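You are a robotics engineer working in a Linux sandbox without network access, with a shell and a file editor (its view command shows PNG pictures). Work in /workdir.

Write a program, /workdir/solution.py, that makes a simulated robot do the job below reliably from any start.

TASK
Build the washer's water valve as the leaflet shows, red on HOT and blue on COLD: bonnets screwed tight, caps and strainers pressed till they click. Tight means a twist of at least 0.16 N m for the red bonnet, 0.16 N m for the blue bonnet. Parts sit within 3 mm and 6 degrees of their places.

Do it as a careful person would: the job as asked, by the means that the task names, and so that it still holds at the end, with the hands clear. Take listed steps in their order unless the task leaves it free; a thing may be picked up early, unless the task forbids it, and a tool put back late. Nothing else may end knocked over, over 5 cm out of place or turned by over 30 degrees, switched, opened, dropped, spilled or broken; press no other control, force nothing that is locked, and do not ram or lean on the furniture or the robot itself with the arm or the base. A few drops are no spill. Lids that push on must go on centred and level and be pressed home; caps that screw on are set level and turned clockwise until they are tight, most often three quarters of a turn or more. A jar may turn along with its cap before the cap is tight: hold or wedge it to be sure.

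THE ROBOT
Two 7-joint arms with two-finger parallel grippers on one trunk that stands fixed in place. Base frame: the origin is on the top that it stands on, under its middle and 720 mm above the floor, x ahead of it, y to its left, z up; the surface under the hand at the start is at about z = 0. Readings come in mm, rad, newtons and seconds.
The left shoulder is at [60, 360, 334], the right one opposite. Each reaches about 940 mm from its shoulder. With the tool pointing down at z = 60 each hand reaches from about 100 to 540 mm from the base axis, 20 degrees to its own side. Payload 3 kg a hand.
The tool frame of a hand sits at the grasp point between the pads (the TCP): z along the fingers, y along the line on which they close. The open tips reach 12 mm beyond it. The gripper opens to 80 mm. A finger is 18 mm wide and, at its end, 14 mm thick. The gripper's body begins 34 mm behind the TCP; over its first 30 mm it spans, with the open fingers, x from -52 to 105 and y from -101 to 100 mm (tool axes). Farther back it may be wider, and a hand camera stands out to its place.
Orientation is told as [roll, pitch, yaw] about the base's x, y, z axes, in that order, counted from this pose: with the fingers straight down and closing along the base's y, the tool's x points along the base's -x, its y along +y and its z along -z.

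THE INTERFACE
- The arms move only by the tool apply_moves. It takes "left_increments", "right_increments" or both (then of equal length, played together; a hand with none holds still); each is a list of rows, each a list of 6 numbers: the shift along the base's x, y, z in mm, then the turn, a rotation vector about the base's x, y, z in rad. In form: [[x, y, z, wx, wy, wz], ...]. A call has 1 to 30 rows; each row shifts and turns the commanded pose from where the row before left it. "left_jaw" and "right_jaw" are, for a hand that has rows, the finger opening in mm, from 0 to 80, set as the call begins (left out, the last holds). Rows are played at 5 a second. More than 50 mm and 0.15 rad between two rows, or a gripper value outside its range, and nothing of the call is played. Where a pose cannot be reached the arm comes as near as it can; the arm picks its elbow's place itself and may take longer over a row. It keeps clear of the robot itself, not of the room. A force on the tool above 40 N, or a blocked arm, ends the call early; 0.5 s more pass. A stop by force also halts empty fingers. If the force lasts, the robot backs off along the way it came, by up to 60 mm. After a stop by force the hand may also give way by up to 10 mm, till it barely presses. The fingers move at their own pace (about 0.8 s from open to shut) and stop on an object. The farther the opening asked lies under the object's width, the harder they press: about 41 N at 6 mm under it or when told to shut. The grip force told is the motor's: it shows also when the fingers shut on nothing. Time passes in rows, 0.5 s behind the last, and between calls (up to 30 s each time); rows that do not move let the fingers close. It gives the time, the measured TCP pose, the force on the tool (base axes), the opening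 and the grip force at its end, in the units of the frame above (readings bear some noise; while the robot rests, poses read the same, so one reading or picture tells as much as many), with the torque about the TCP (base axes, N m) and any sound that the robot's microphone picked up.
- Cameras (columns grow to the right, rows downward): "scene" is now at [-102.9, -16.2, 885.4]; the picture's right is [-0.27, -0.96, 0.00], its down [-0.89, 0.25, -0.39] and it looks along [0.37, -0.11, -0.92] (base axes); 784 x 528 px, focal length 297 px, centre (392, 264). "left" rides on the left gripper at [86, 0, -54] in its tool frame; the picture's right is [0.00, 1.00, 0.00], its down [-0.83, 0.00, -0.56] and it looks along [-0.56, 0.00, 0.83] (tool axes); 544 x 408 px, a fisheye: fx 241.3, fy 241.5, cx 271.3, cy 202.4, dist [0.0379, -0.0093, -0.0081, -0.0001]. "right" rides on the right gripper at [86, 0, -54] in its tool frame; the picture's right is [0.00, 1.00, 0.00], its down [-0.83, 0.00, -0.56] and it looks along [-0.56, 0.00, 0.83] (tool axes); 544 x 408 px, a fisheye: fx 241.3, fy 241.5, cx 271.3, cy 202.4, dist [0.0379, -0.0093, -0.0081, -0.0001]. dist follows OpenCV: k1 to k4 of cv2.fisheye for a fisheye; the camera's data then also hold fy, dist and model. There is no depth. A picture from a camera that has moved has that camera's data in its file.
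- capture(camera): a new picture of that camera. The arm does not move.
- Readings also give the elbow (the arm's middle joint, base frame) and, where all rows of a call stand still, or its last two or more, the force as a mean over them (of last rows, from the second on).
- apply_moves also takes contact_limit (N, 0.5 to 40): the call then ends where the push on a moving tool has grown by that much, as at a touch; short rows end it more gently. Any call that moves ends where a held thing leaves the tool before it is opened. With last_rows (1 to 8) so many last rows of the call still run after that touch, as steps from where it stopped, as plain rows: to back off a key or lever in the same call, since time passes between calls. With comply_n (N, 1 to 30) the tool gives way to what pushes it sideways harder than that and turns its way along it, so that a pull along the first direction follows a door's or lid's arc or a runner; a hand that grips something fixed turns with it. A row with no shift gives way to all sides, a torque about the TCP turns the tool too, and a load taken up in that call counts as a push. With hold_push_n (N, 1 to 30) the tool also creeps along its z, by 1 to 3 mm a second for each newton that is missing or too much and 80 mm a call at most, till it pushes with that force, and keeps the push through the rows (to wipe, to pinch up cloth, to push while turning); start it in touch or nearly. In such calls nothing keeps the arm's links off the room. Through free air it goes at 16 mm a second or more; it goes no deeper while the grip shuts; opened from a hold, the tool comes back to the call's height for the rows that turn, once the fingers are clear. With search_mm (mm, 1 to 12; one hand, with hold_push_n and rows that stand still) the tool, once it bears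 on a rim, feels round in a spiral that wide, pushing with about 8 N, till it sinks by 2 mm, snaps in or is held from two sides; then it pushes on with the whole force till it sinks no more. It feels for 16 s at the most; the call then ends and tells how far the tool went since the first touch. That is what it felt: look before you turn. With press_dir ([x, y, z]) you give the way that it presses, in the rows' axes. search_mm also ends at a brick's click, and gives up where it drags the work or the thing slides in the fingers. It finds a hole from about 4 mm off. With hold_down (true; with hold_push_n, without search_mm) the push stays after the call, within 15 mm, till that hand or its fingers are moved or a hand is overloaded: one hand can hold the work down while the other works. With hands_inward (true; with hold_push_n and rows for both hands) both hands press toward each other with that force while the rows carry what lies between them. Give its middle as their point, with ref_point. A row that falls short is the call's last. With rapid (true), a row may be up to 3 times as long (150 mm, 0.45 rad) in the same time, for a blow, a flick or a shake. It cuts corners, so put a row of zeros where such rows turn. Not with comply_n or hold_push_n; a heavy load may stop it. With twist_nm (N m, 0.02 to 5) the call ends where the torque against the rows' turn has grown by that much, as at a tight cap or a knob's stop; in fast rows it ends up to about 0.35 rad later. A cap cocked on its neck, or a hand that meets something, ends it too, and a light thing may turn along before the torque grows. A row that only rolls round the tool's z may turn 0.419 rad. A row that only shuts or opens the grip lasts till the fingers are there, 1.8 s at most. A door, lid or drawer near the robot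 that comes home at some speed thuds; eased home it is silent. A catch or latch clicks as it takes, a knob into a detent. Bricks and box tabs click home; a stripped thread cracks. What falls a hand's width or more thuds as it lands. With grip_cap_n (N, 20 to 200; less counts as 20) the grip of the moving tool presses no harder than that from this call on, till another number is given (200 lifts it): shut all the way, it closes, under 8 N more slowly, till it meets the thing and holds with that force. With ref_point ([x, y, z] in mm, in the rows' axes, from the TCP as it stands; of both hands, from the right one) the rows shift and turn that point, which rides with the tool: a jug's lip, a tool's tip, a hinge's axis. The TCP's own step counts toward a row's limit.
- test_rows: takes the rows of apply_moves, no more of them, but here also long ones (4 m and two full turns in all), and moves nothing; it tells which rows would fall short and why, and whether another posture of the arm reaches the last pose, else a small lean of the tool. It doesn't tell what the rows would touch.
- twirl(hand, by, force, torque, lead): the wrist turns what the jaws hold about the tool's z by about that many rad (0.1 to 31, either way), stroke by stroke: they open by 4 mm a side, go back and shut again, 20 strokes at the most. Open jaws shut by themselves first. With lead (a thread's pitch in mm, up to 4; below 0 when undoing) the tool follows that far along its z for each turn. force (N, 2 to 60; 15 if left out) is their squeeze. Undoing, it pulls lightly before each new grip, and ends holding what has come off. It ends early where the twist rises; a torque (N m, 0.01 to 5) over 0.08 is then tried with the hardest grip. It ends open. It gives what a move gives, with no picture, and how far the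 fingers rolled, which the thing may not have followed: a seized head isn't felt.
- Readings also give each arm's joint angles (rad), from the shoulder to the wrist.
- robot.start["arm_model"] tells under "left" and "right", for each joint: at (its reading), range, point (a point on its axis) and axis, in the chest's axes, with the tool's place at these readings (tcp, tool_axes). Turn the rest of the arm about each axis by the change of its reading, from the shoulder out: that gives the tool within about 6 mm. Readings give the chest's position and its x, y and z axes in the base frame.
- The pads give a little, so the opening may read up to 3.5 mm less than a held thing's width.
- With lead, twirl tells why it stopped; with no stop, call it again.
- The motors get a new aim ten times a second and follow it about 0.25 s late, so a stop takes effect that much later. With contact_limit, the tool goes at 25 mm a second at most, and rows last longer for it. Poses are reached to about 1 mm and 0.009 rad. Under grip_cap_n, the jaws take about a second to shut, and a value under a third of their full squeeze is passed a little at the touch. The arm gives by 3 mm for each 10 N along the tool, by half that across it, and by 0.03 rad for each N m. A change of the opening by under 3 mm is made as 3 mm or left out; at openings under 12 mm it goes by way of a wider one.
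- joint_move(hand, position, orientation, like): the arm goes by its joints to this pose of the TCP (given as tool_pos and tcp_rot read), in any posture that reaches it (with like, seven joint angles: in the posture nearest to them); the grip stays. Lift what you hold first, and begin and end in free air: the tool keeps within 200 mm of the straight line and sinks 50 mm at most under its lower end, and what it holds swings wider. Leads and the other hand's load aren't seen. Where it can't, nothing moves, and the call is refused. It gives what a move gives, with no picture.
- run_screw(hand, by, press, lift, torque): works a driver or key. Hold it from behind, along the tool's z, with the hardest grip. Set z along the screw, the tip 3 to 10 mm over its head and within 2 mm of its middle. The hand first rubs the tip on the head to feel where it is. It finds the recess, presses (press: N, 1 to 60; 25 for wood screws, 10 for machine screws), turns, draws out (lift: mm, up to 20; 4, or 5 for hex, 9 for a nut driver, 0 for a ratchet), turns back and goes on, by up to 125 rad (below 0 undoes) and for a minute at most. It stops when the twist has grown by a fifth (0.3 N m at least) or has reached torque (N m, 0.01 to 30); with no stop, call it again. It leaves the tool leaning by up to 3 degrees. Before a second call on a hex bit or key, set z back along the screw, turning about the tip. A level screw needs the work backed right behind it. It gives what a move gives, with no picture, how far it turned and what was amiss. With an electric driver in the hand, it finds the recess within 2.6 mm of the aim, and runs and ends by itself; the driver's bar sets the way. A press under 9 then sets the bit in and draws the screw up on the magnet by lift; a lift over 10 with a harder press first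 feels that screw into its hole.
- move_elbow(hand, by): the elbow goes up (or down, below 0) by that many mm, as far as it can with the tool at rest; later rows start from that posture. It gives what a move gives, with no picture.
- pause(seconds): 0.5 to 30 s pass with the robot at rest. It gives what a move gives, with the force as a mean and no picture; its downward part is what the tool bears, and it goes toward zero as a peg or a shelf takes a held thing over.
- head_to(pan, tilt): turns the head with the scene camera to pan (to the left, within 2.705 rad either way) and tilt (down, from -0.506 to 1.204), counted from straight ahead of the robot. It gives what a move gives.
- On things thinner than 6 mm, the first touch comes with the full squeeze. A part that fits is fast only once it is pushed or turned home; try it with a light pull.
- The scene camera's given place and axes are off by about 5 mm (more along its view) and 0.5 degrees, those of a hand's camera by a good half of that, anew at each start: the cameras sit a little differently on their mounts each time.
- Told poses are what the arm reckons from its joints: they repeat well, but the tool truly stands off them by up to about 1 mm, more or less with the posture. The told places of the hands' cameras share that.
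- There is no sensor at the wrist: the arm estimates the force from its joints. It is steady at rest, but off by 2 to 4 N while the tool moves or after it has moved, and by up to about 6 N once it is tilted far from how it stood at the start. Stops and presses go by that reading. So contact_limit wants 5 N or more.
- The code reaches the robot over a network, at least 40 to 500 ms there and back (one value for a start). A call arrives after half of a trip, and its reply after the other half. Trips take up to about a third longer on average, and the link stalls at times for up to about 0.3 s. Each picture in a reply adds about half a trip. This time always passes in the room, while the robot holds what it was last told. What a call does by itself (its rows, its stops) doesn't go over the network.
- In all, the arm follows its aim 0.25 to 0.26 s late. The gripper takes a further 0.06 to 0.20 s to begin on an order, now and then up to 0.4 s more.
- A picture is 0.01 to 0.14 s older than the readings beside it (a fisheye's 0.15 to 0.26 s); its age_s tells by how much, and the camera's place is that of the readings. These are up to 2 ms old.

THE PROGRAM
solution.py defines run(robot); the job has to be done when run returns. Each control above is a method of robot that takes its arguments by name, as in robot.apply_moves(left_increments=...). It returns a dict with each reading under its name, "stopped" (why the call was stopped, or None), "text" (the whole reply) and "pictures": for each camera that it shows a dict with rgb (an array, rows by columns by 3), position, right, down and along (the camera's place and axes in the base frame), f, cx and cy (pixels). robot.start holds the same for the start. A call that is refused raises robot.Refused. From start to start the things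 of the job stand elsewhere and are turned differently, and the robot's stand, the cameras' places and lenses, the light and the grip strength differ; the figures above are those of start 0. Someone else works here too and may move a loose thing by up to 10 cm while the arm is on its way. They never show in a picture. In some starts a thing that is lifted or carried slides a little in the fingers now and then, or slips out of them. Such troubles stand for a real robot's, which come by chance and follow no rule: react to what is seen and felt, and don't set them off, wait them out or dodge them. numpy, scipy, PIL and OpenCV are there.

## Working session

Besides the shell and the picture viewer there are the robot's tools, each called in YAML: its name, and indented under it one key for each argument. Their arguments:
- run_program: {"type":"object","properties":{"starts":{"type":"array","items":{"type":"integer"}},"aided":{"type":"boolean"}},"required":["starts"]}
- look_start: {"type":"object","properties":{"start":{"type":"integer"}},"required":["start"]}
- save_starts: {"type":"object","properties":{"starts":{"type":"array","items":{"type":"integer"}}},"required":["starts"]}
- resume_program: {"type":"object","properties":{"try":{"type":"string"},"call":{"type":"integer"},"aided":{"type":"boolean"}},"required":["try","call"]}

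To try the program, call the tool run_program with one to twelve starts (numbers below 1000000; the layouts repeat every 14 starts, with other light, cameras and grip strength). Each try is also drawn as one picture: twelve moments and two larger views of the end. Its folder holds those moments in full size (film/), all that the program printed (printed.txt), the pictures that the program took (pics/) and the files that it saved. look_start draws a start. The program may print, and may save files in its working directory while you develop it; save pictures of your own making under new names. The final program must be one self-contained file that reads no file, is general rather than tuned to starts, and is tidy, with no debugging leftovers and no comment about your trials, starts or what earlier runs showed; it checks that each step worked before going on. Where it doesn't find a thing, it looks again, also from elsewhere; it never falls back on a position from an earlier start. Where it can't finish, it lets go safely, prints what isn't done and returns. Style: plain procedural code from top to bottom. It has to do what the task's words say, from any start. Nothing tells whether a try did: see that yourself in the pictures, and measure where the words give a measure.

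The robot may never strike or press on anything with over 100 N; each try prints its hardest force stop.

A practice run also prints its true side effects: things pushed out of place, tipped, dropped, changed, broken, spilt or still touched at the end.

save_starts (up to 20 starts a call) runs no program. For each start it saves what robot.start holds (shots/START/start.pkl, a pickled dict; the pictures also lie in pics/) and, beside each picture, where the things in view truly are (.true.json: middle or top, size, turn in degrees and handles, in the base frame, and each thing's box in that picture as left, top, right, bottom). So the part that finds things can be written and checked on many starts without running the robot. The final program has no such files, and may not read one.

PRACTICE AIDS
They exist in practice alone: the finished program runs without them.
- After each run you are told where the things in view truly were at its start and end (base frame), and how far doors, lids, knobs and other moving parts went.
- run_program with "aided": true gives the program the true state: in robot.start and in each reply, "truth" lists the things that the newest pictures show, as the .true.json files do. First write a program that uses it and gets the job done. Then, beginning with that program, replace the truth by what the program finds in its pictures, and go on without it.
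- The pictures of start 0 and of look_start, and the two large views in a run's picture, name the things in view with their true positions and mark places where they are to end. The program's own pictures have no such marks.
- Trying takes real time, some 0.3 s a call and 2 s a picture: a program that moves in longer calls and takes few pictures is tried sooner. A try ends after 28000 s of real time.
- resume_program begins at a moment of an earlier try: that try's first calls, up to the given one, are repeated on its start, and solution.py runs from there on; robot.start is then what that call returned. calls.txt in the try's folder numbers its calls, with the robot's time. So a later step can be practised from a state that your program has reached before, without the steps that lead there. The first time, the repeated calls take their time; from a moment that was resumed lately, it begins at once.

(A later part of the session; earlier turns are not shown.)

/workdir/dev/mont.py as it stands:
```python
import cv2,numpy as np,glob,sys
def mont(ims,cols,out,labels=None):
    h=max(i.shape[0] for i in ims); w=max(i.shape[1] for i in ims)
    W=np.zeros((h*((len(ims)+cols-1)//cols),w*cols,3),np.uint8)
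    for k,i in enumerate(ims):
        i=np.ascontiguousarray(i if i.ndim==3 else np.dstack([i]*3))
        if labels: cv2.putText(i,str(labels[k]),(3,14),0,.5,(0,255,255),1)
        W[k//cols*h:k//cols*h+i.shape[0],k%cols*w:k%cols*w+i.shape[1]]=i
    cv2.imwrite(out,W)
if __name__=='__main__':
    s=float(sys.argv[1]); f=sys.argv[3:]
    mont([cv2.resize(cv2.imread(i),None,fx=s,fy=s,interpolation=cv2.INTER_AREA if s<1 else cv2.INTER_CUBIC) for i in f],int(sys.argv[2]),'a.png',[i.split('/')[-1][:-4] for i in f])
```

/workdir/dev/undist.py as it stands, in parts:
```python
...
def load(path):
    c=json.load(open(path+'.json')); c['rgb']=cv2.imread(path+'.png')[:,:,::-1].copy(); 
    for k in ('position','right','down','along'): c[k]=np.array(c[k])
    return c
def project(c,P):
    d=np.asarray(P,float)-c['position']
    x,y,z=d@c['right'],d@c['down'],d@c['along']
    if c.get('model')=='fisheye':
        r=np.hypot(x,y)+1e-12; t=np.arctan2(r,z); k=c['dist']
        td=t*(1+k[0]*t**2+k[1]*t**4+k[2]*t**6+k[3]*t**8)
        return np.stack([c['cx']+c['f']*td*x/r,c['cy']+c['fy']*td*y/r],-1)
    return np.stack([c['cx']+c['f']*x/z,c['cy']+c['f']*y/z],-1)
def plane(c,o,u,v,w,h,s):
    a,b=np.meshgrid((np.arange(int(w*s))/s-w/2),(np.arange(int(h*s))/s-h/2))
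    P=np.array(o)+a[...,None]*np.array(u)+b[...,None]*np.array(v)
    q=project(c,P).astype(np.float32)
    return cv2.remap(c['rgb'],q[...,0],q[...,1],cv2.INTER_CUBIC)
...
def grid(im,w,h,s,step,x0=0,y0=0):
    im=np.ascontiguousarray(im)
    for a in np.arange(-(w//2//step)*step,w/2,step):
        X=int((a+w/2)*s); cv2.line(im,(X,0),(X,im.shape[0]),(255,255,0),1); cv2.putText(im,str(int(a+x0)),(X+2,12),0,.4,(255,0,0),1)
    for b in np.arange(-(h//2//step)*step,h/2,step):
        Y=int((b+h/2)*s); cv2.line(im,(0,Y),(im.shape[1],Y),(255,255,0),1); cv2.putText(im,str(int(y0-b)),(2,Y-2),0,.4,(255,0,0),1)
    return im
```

View /workdir/a.png

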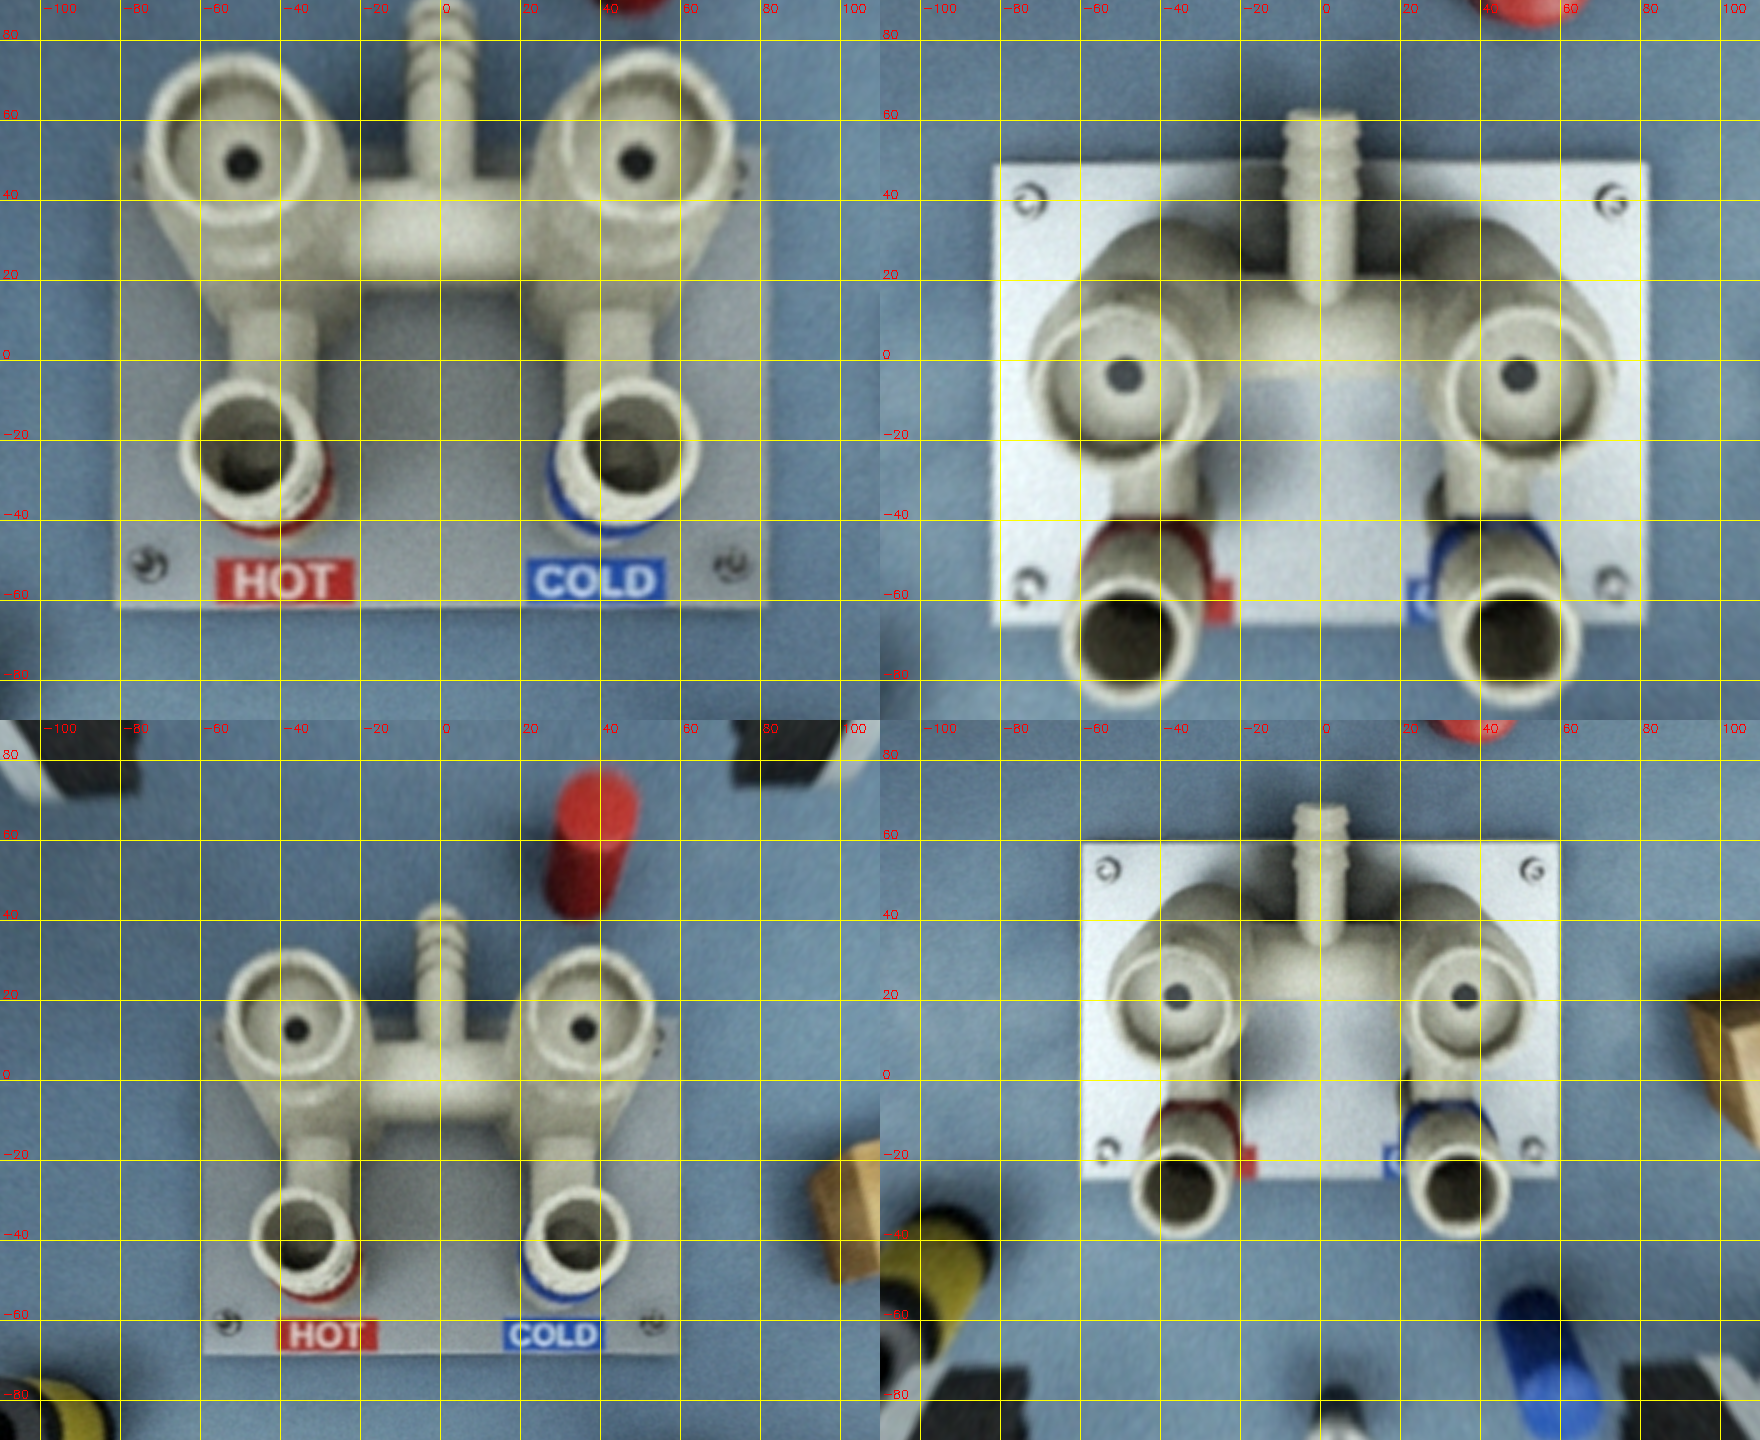

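```bash
cd /workdir; cat > dev/fitvalve.py <<'EOF'
import sys,glob; sys.path.insert(0,'dev')
from undist import *
from mont import mont
from scipy.spatial.transform import Rotation as Rot
from scipy.optimize import least_squares
np.set_printoptions(precision=2,suppress=True)
def fixcam(c,d):
    A=np.stack([c['right'],c['down'],c['along']],1); B=A@Rot.from_rotvec(d[3:]/100).as_matrix()
    return dict(c,position=c['position']+A@d[:3],right=B[:,0],down=B[:,1],along=B[:,2])
names='bx by dotz dotr seatz seatr iy iz ir ior px py0 py1 pz lx0 lx1 ly0 ly1 seato'.split()
g0=np.array([38,18,46,3.2,53,14,-35,50,10,13,82,-64,52,3,22,56,-63,-52,16.5])
def model(g):
    bx,by,dotz,dotr,seatz,seatr,iy,iz,ir,ior,px,py0,py1,pz,lx0,lx1,ly0,ly1,seato=g
    P=[];N=[];S=[]
    def circ(x,y,z,r,s,n):
        a=np.arange(n)*2*np.pi/n; d=np.stack([np.cos(a),np.sin(a),0*a],1); P.append([x,y,z]+r*d); N.append(np.cross([0,0,1],d)); S.append(np.full(n,s))
    def line(a,b,s,n):
        a,b=np.array(a),np.array(b); t=(np.arange(n)+.5)/n; P.append(a+t[:,None]*(b-a)); N.append(np.tile((b-a)/np.linalg.norm(b-a),(n,1))); S.append(np.full(n,s))
    for s in (-1,1):
        circ(s*bx,by,dotz,dotr,1,24); circ(s*bx,by,seatz,seatr,1,40); circ(s*bx,iy,iz,ir,1,40); circ(s*bx,iy,iz,ior,-1,30);circ(s*bx,by,seatz,seato,-1,30)
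        line([s*px,py0,pz],[s*px,py1,pz],0,20)
        line([s*lx0,ly0,pz],[s*lx0,ly1,pz],0,5); line([s*lx1,ly0,pz],[s*lx1,ly1,pz],0,5); line([s*lx0,ly1,pz],[s*lx1,ly1,pz],0,8)
    line([-px,py0,pz],[px,py0,pz],0,20); line([-px,py1,pz],[px,py1,pz],0,20)
    return np.concatenate(P),np.concatenate(N),np.concatenate(S)
def world(v,P): return Rot.from_euler('z',v[2]/100).apply(P)+[v[0],v[1],0]
def search(c,P,T,S,reach):
    p=project(c,P); t=project(c,P+.1*T)-p; t/=np.linalg.norm(t,axis=1,keepdims=True); n=np.stack([-t[:,1],t[:,0]],1)
    s=np.arange(-reach,reach+.01,.25); q=(p[:,None]+s[None,:,None]*n[:,None]).astype(np.float32)
    v=cv2.remap(c['f32'],q[...,0],q[...,1],cv2.INTER_CUBIC); d=np.gradient(v,axis=1)
    m=np.where(S[:,None]==0,np.linalg.norm(d,axis=2)/1.7,S[:,None]*d.mean(2))
    k=m.argmax(1); ok=(k>0)&(k<len(s)-1); k=k.clip(1,len(s)-2); i=np.arange(len(k))
    a,b,e=m[i,k-1],m[i,k],m[i,k+1]; off=s[k]+.25*.5*(a-e)/np.minimum(a-2*b+e,-1e-6)
    return p+off[:,None]*n,n,np.where(ok&(b>1.2),np.minimum(b/5,1),0)
sets=[]
for run,h,ks,v in [('005_start26','left',range(6,11),[250,-150,-157]),('005_start12','left',range(6,11),[250,-150,-157]),('002_start0','right',[-3,-2,-1],[283,-212,-78.5])]:
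    f=sorted(x for x in glob.glob(f'runs/{run}/pics/*_{h}.png') if '000_' not in x)
    cs=[load(f[k][:-4]) for k in ks]
    for c in cs: c['f32']=cv2.GaussianBlur(c['rgb'].astype(np.float32),(0,0),.7)
    sets.append((cs,v))
sets=sets[:2]
x=np.concatenate([g0]+[np.r_[v,np.zeros(6)] for _,v in sets]); G=len(g0)
for it,reach in enumerate([7,7,5,4,3,3,2,2,2]):
    P,T,S=model(x[:G]); obs=[]
    for k,(cs,_) in enumerate(sets):
        y=x[G+9*k:G+9*k+9]
        obs.append([search(fixcam(c,y[3:]),world(y,P),world([0,0,y[2]],T),S,reach) for c in cs])
    def res(x):
        P,T,S=model(x[:G]); r=[(x[:G]-g0)*(3 if it<2 else .1),[(x[13]-3)*30]]
        for k,(cs,_) in enumerate(sets):
            y=x[G+9*k:G+9*k+9]; r.append(y[3:]/[3,3,3,.5,.5,.5])
            for c,(p,n,w) in zip(cs,obs[k]): r.append(((project(fixcam(c,y[3:]),world(y,P))-p)*n).sum(1)*w)
        return np.concatenate(r)
    o=least_squares(res,x,loss='cauchy',f_scale=reach/6,max_nfev=15); x=o.x
    print(it,np.median(np.abs(o.fun[o.fun!=0])),x[G:])
print(dict(zip(names,np.round(x[:G],2).tolist())))
ims=[]
for k,(cs,_) in enumerate(sets):
    y=x[G+9*k:G+9*k+9]
    for c in cs[:4:2] if k else cs[1:4:2]:
        im=cv2.resize(c['rgb'],None,fx=3,fy=3,interpolation=cv2.INTER_CUBIC)
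        for p in project(fixcam(c,y[3:]),world(y,model(x[:G])[0])): cv2.circle(im,tuple(np.round((p*3+1)*16).astype(int)),16,(255,0,255),-1,shift=4)
        ims.append(im[80:880,400:1250,::-1])
mont(ims,2,'a.png')
EOF
python3 dev/fitvalve.py
```

```text
0 0.7021735825222442 [ 249.77 -150.09 -157.17   -0.89    1.51   -6.5     0.25    0.34    0.26
  249.96 -150.39 -156.47    0.48    3.34    1.58   -0.63    0.05   -0.22]
1 0.36243241841176266 [ 247.93 -150.08 -157.53   -0.74   -0.29   -7.63    0.21    0.23    0.59
  248.24 -150.13 -157.06    2.07    4.28    3.43    0.25   -0.63   -0.15]
2 0.3381637099141254 [ 248.98 -150.1  -157.55   -0.71   -0.4    -7.72    0.22    0.21    0.57
  249.31 -150.15 -157.07    2.14    4.07    3.47    0.2    -0.67   -0.15]
3 0.31589967214439924 [ 248.98 -150.1  -157.55   -0.69   -0.51   -7.69    0.16    0.21    0.58
  249.3  -150.14 -157.12    2.2     4.08    3.48    0.2    -0.7    -0.11]
4 0.31098368919873837 [ 248.96 -150.11 -157.56   -0.71   -0.43   -7.71    0.2     0.23    0.58
  249.28 -150.15 -157.1     2.2     4.03    3.5     0.17   -0.7    -0.12]
5 0.3025134131398783 [ 248.96 -150.11 -157.55   -0.72   -0.44   -7.71    0.2     0.23    0.57
  249.29 -150.15 -157.12    2.18    4.03    3.46    0.16   -0.69   -0.11]
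6 0.2888870865820357 [ 248.9  -150.11 -157.53   -0.74   -0.46   -7.7     0.19    0.25    0.57
  249.22 -150.16 -157.09    2.17    3.97    3.47    0.13   -0.68   -0.11]
7 0.2876480840540319 [ 248.93 -150.13 -157.5    -0.8    -0.4    -7.72    0.22    0.28    0.55
  249.27 -150.16 -157.06    2.18    3.95    3.5     0.13   -0.69   -0.14]
8 0.28715033045202265 [ 248.94 -150.13 -157.5    -0.84   -0.45   -7.7     0.2     0.3     0.55
  249.27 -150.16 -157.06    2.16    3.98    3.48    0.15   -0.68   -0.14]
{'bx': 39.93, 'by': 19.5, 'dotz': 43.52, 'dotr': 3.75, 'seatz': 49.57, 'seatr': 13.74, 'iy': -36.47, 'iz': 40.74, 'ir': 10.23, 'ior': 13.68, 'px': 84.53, 'py0': -65.05, 'py1': 54.08, 'pz': 3.0, 'lx0': 22.32, 'lx1': 57.85, 'ly0': -62.98, 'ly1': -52.6, 'seato': 16.69}
```

View /workdir/a.png

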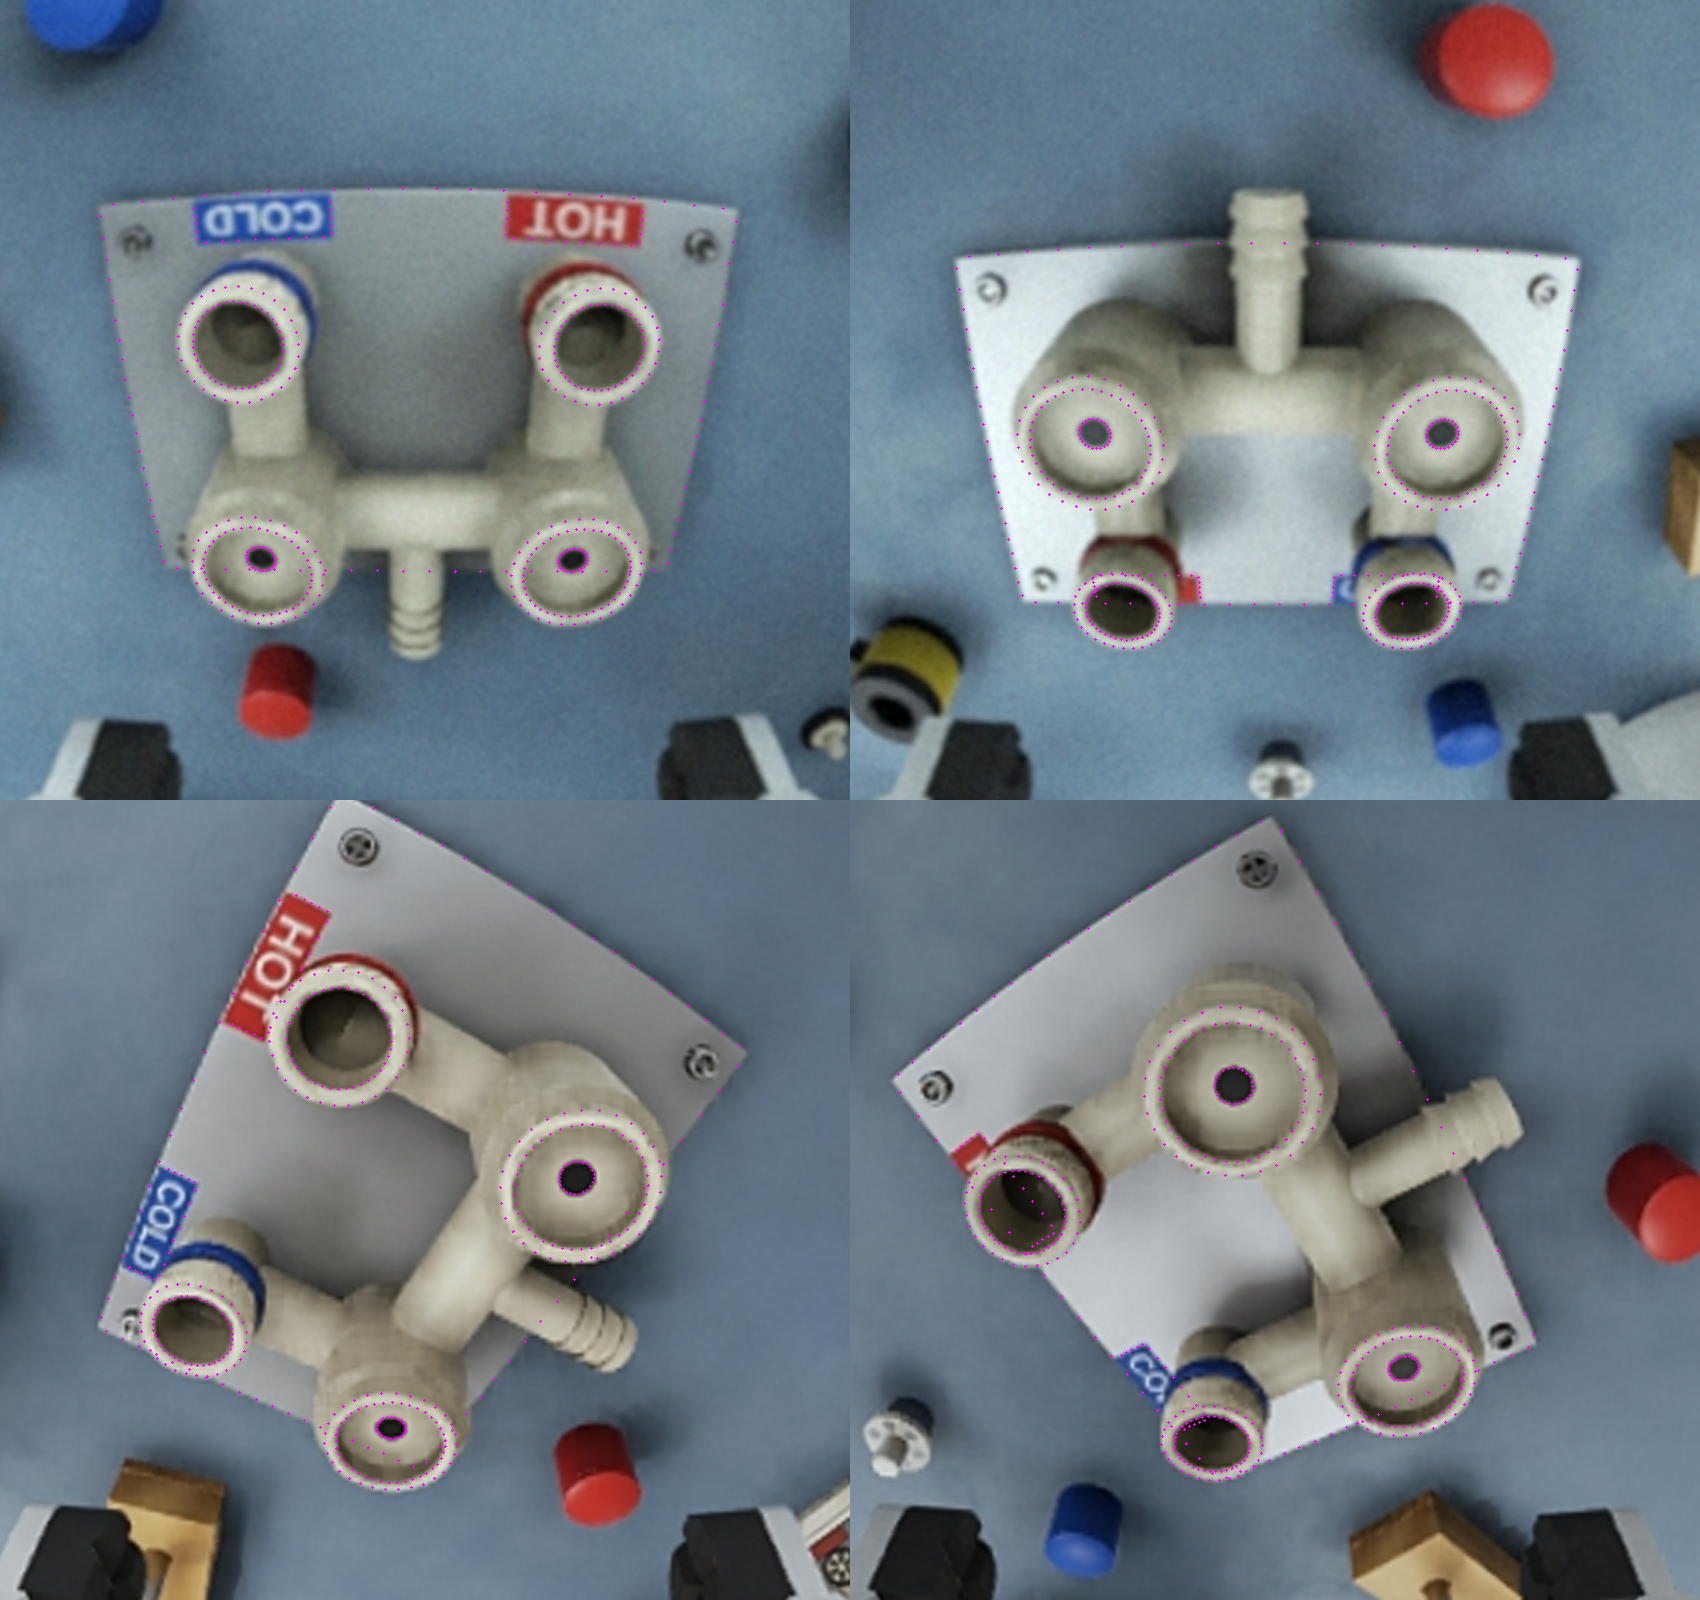

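```bash
cd /workdir; cat > dev/parts.py <<'EOF'
import sys,glob; sys.path.insert(0,'dev')
from undist import *
from mont import mont
from scipy.spatial.transform import Rotation as Rot
def fixcam(c,d):
    d=np.array(d);A=np.stack([c['right'],c['down'],c['along']],1); B=A@Rot.from_rotvec(d[3:]/100).as_matrix()
    return dict(c,position=c['position']+A@d[:3],right=B[:,0],down=B[:,1],along=B[:,2])
f=sorted(x[:-4] for x in glob.glob('runs/005_start12/pics/*.png') if '000_' not in x and 'scene' not in x)
cal=[2.16,3.98,3.48,.15,-.68,-.14]
ims=[]
def side(k,p,w=60,z=15):
    c=load(f[k]); 
    if 'left' in f[k]: c=fixcam(c,cal)
    d=np.r_[p,0]-c['position']; d[2]=0; d/=np.linalg.norm(d); u=np.array([d[1],-d[0],0])
    ims.append(grid(plane(c,[p[0],p[1],z],u,[0,0,-1],w,w,540/w),w,w,540/w,5 if w<70 else 10,0,z)[:,:,::-1])
def top(k,p,z,w=60):
    c=load(f[k]); 
    if 'left' in f[k]: c=fixcam(c,cal)
    ims.append(grid(plane(c,[p[0],p[1],z],[0,-1,0],[-1,0,0],w,w,540/w),w,w,540/w,5 if w<70 else 10,0,0)[:,:,::-1])
side(1,[367,198]); side(6,[99,-157]); side(4,[395,37])
c=fixcam(load(f[12]),cal); y=np.radians(-66); t=np.radians(107); ax=np.array([np.cos(y)*np.sin(t),np.sin(y)*np.sin(t),np.cos(t)])
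ctr=np.array([177,145,16.]); v=np.cross(ax,ctr-c['position']); v/=np.linalg.norm(v)
ims.append(grid(plane(c,ctr,v,-ax,80,80,540/80),80,80,540/80,10,0,30)[:,:,::-1])
side(13,[405,-397],70,20); top(15,[405,-397],34,70); side(16,[351,-199]); side(9,[233,-312],80,30); 
ims.append(cv2.resize(load(f[11])['rgb'][50:230,180:360,::-1],(540,540),interpolation=cv2.INTER_CUBIC))
mont(ims,3,'a.png')
EOF
python3 dev/parts.py
```

```text
(no output)
```

View /workdir/a.png

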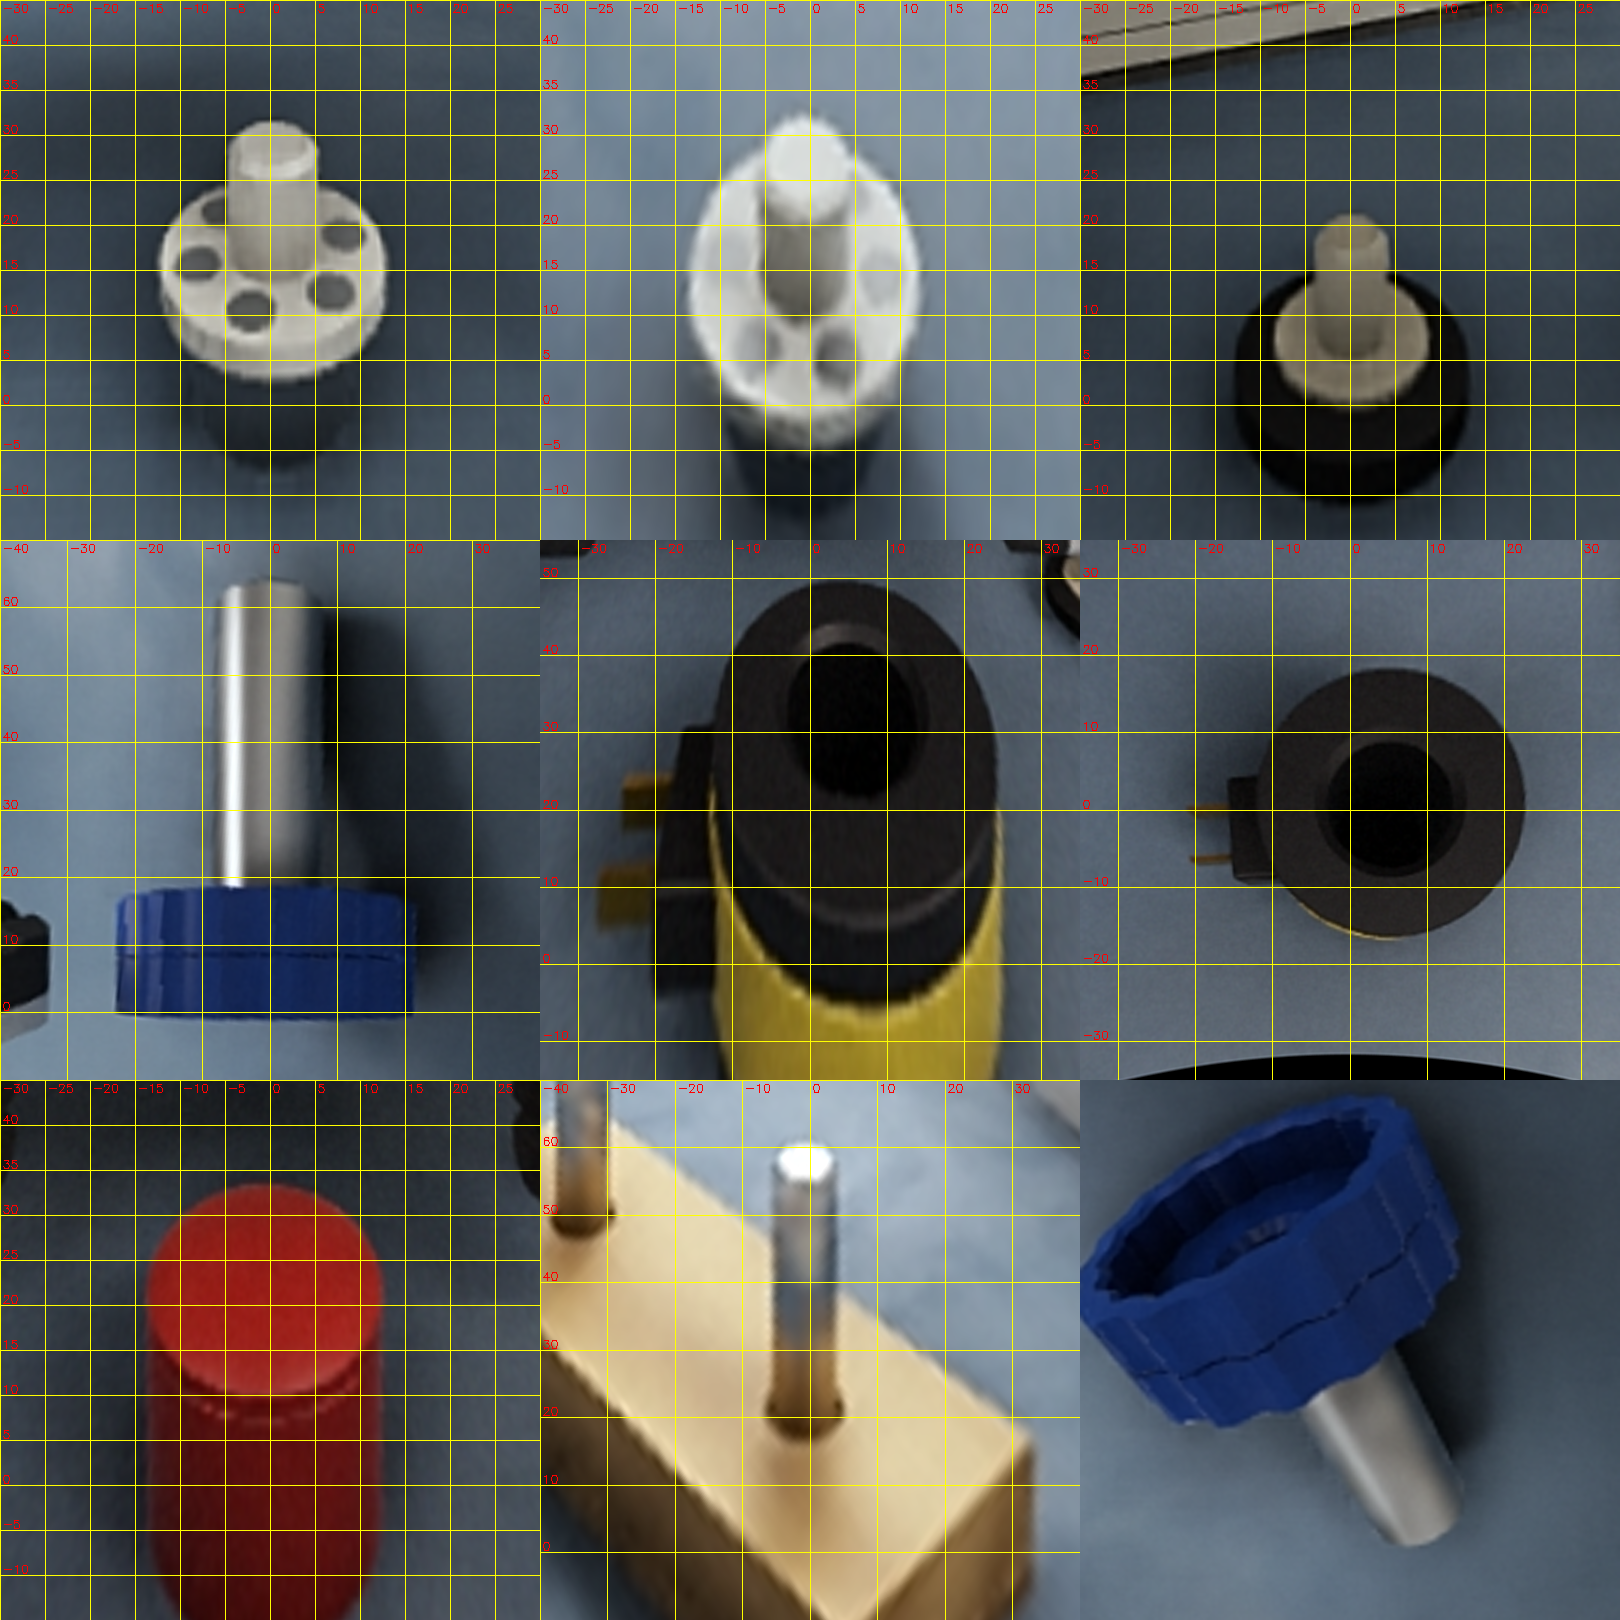

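```bash
cd /workdir; python3 -c "
import sys,glob; sys.path.insert(0,'dev')
from undist import *
from mont import mont
f=sorted(glob.glob('runs/005_start12/pics/*scene.png'))[-1][:-4]
c=load(f); print(c['position'])
a=grid(plane(c,[790,400,600],[0,-1,0],[0,0,-1],1600,1000,.5),1600,1000,.5,100,-400,600)
mont([c['rgb'][:,:,::-1],a[:,:,::-1]],2,'a.png')
"
```

```text
[-80.2  54.6 958.3]
```

View /workdir/a.png

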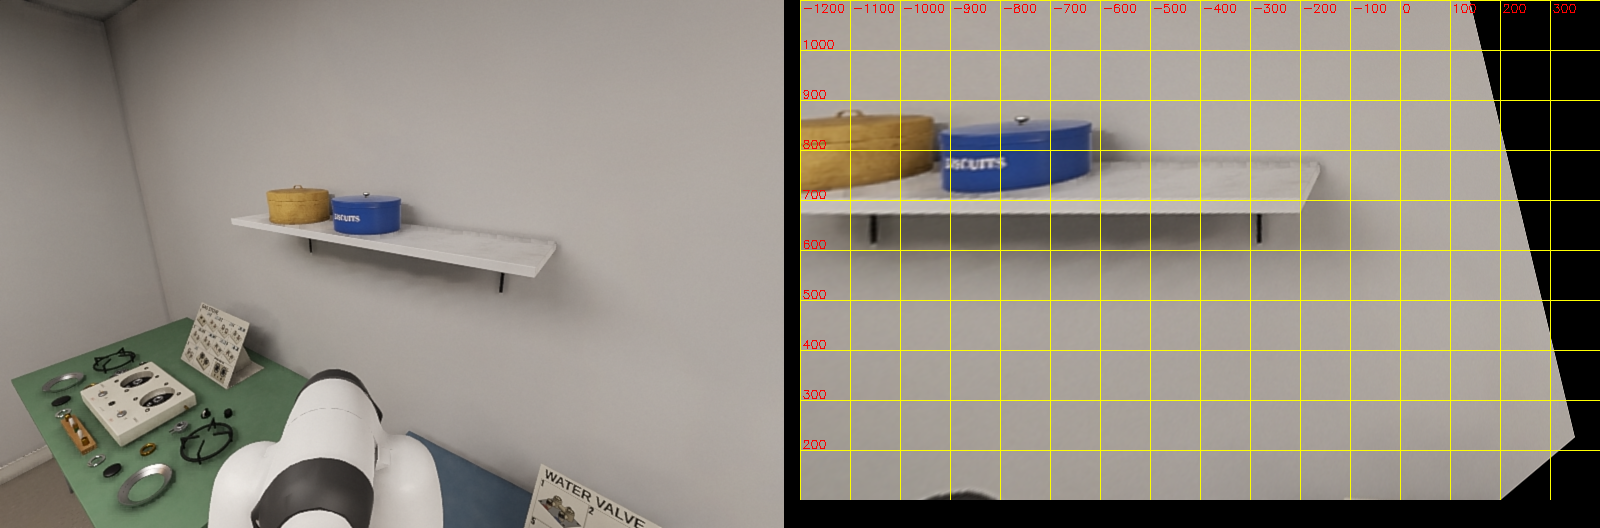

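save_starts:
  starts: [14,15,16,17,18,19,20,21,22,23,24,25,26,27,28,29,30,31,32,33]

```text
shots/14: start.pkl, pics/000_scene.true.json, pics/000_right.true.json, pics/000_left.true.json
shots/15: start.pkl, pics/000_scene.true.json, pics/000_right.true.json, pics/000_left.true.json
shots/16: start.pkl, pics/000_scene.true.json, pics/000_right.true.json, pics/000_left.true.json
shots/17: start.pkl, pics/000_scene.true.json, pics/000_right.true.json, pics/000_left.true.json
shots/18: start.pkl, pics/000_scene.true.json, pics/000_right.true.json, pics/000_left.true.json
shots/19: start.pkl, pics/000_scene.true.json, pics/000_right.true.json, pics/000_left.true.json
shots/20: start.pkl, pics/000_scene.true.json, pics/000_right.true.json, pics/000_left.true.json
shots/21: start.pkl, pics/000_scene.true.json, pics/000_right.true.json, pics/000_left.true.json
shots/22: start.pkl, pics/000_scene.true.json, pics/000_right.true.json, pics/000_left.true.json
shots/23: start.pkl, pics/000_scene.true.json, pics/000_right.true.json, pics/000_left.true.json
shots/24: start.pkl, pics/000_scene.true.json, pics/000_right.true.json, pics/000_left.true.json
shots/25: start.pkl, pics/000_scene.true.json, pics/000_right.true.json, pics/000_left.true.json
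shots/26: start.pkl, pics/000_scene.true.json, pics/000_right.true.json, pics/000_left.true.json
shots/27: start.pkl, pics/000_scene.true.json, pics/000_right.true.json, pics/000_left.true.json
shots/28: start.pkl, pics/000_scene.true.json, pics/000_right.true.json, pics/000_left.true.json
shots/29: start.pkl, pics/000_scene.true.json, pics/000_right.true.json, pics/000_left.true.json
shots/30: start.pkl, pics/000_scene.true.json, pics/000_right.true.json, pics/000_left.true.json
shots/31: start.pkl, pics/000_scene.true.json, pics/000_right.true.json, pics/000_left.true.json
shots/32: start.pkl, pics/000_scene.true.json, pics/000_right.true.json, pics/000_left.true.json
shots/33: start.pkl, pics/000_scene.true.json, pics/000_right.true.json, pics/000_left.true.json
```

```bash
cd /workdir; python3 -c "
import sys,glob,json; sys.path.insert(0,'dev')
from undist import *
from mont import mont
np.set_printoptions(precision=2,suppress=True)
ims=[]
for s in range(34):
  out=[]
  for cam in ('scene','left','right'):
    c=load(f'shots/{s}/pics/000_{cam}')
    l=np.log(cv2.GaussianBlur(c['rgb'].astype(np.float32),(0,0),.7)+10)
    L=l.mean(2); a=l[...,0]-l[...,2]; b=l[...,1]-(l[...,0]+l[...,2])/2
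    m=(a<-.25)&(a>-.9)&(L>3.7)
    out.append(f'{m.mean():.2f} L{np.percentile(L[m],[3,50,97])} a{np.percentile(a[m],[3,50,97])} b{np.median(b[m]):.2f}')
    if s in (1,6,12,22) and cam!='left':
        v=np.dstack([(b+.5)*255,(L-2.5)*80,(a+1.2)*100]).clip(0,255).astype(np.uint8)
        ims.append(cv2.applyColorMap(((a+1.2)*110).clip(0,255).astype(np.uint8),cv2.COLORMAP_TURBO)[:400,-544 if cam!='scene' else 120:None if cam!='scene' else 664])
  if s%2==0: print(s,' | '.join(out))
mont(ims,4,'a.png')
"
```

```text
0 0.18 L[3.95 4.82 5.06] a[-0.4  -0.34 -0.27] b0.03 | 0.08 L[4.26 4.81 4.87] a[-0.31 -0.27 -0.25] b0.02 | 0.41 L[4.5  4.75 5.  ] a[-0.42 -0.38 -0.28] b0.03
2 0.23 L[4.35 4.82 5.06] a[-0.37 -0.32 -0.26] b0.02 | 0.08 L[4.54 4.81 4.89] a[-0.28 -0.26 -0.25] b-0.00 | 0.00 L[3.78 4.21 4.86] a[-0.88 -0.53 -0.26] b-0.11
4 0.11 L[4.24 4.67 4.85] a[-0.31 -0.27 -0.25] b0.01 | 0.27 L[4.58 4.92 5.12] a[-0.37 -0.33 -0.27] b0.04 | 0.19 L[4.65 4.88 4.99] a[-0.29 -0.26 -0.25] b0.03
6 0.00 L[3.98 4.69 5.06] a[-0.86 -0.5  -0.26] b-0.03 | 0.41 L[4.76 5.09 5.32] a[-0.39 -0.34 -0.27] b0.05 | 0.00 L[3.81 4.09 4.68] a[-0.86 -0.51 -0.26] b-0.09
8 0.22 L[4.42 4.81 4.99] a[-0.34 -0.31 -0.26] b0.02 | 0.01 L[4.04 4.35 4.79] a[-0.76 -0.26 -0.25] b0.01 | 0.18 L[4.56 4.82 4.9 ] a[-0.3  -0.26 -0.25] b0.00
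10 0.02 L[4.3  4.62 4.85] a[-0.29 -0.26 -0.25] b0.01 | 0.04 L[4.31 4.77 4.83] a[-0.42 -0.26 -0.25] b0.01 | 0.26 L[4.59 4.83 4.99] a[-0.31 -0.28 -0.25] b0.01
12 0.02 L[4.24 4.47 4.75] a[-0.38 -0.26 -0.25] b0.01 | 0.13 L[3.88 4.62 4.81] a[-0.32 -0.29 -0.26] b0.01 | 0.02 L[4.28 4.75 4.84] a[-0.27 -0.25 -0.25] b-0.00
14 0.18 L[4.52 4.95 5.13] a[-0.33 -0.29 -0.26] b0.02 | 0.13 L[4.34 4.8  4.89] a[-0.32 -0.27 -0.25] b0.01 | 0.06 L[4.55 4.87 4.93] a[-0.4  -0.26 -0.25] b0.01
16 0.00 L[4.04 4.66 5.04] a[-0.87 -0.42 -0.25] b-0.04 | 0.29 L[4.61 4.86 5.02] a[-0.31 -0.28 -0.25] b0.02 | 0.22 L[4.57 4.87 5.03] a[-0.33 -0.29 -0.25] b0.02
18 0.17 L[4.48 4.88 5.09] a[-0.33 -0.3  -0.25] b0.01 | 0.10 L[4.43 4.81 4.87] a[-0.31 -0.27 -0.25] b-0.00 | 0.21 L[4.53 4.75 4.84] a[-0.3  -0.27 -0.25] b-0.00
20 0.17 L[4.31 4.68 4.89] a[-0.32 -0.28 -0.25] b0.04 | 0.26 L[4.73 4.98 5.14] a[-0.29 -0.27 -0.25] b0.03 | 0.24 L[4.37 4.63 4.9 ] a[-0.36 -0.32 -0.26] b0.02
22 0.27 L[4.31 4.88 5.13] a[-0.4  -0.35 -0.27] b-0.00 | 0.10 L[4.51 4.86 4.97] a[-0.33 -0.28 -0.25] b-0.01 | 0.41 L[4.67 4.94 5.21] a[-0.41 -0.37 -0.27] b-0.01
24 0.19 L[4.35 4.93 5.15] a[-0.38 -0.33 -0.26] b0.01 | 0.15 L[4.51 4.89 4.98] a[-0.34 -0.3  -0.25] b0.02 | 0.32 L[4.62 4.9  5.08] a[-0.37 -0.32 -0.26] b0.01
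26 0.21 L[4.11 4.84 5.16] a[-0.39 -0.36 -0.26] b0.03 | 0.34 L[4.43 4.71 5.05] a[-0.43 -0.38 -0.31] b0.04 | 0.37 L[4.52 4.91 5.03] a[-0.39 -0.35 -0.28] b0.03
28 0.00 L[3.8  4.43 4.94] a[-0.86 -0.43 -0.26] b-0.03 | 0.00 L[4.   4.21 4.54] a[-0.84 -0.51 -0.27] b-0.08 | 0.00 L[3.98 4.34 4.87] a[-0.87 -0.44 -0.26] b-0.02
30 0.05 L[4.32 4.59 4.84] a[-0.29 -0.26 -0.25] b0.02 | 0.00 L[3.91 4.41 5.03] a[-0.87 -0.41 -0.25] b-0.05 | 0.09 L[3.85 4.44 4.76] a[-0.3  -0.27 -0.25] b0.02
32 0.21 L[4.01 4.8  5.06] a[-0.42 -0.36 -0.26] b0.01 | 0.27 L[4.52 4.9  5.1 ] a[-0.45 -0.4  -0.32] b-0.01 | 0.43 L[4.5  4.75 5.03] a[-0.47 -0.42 -0.31] b0.00
```

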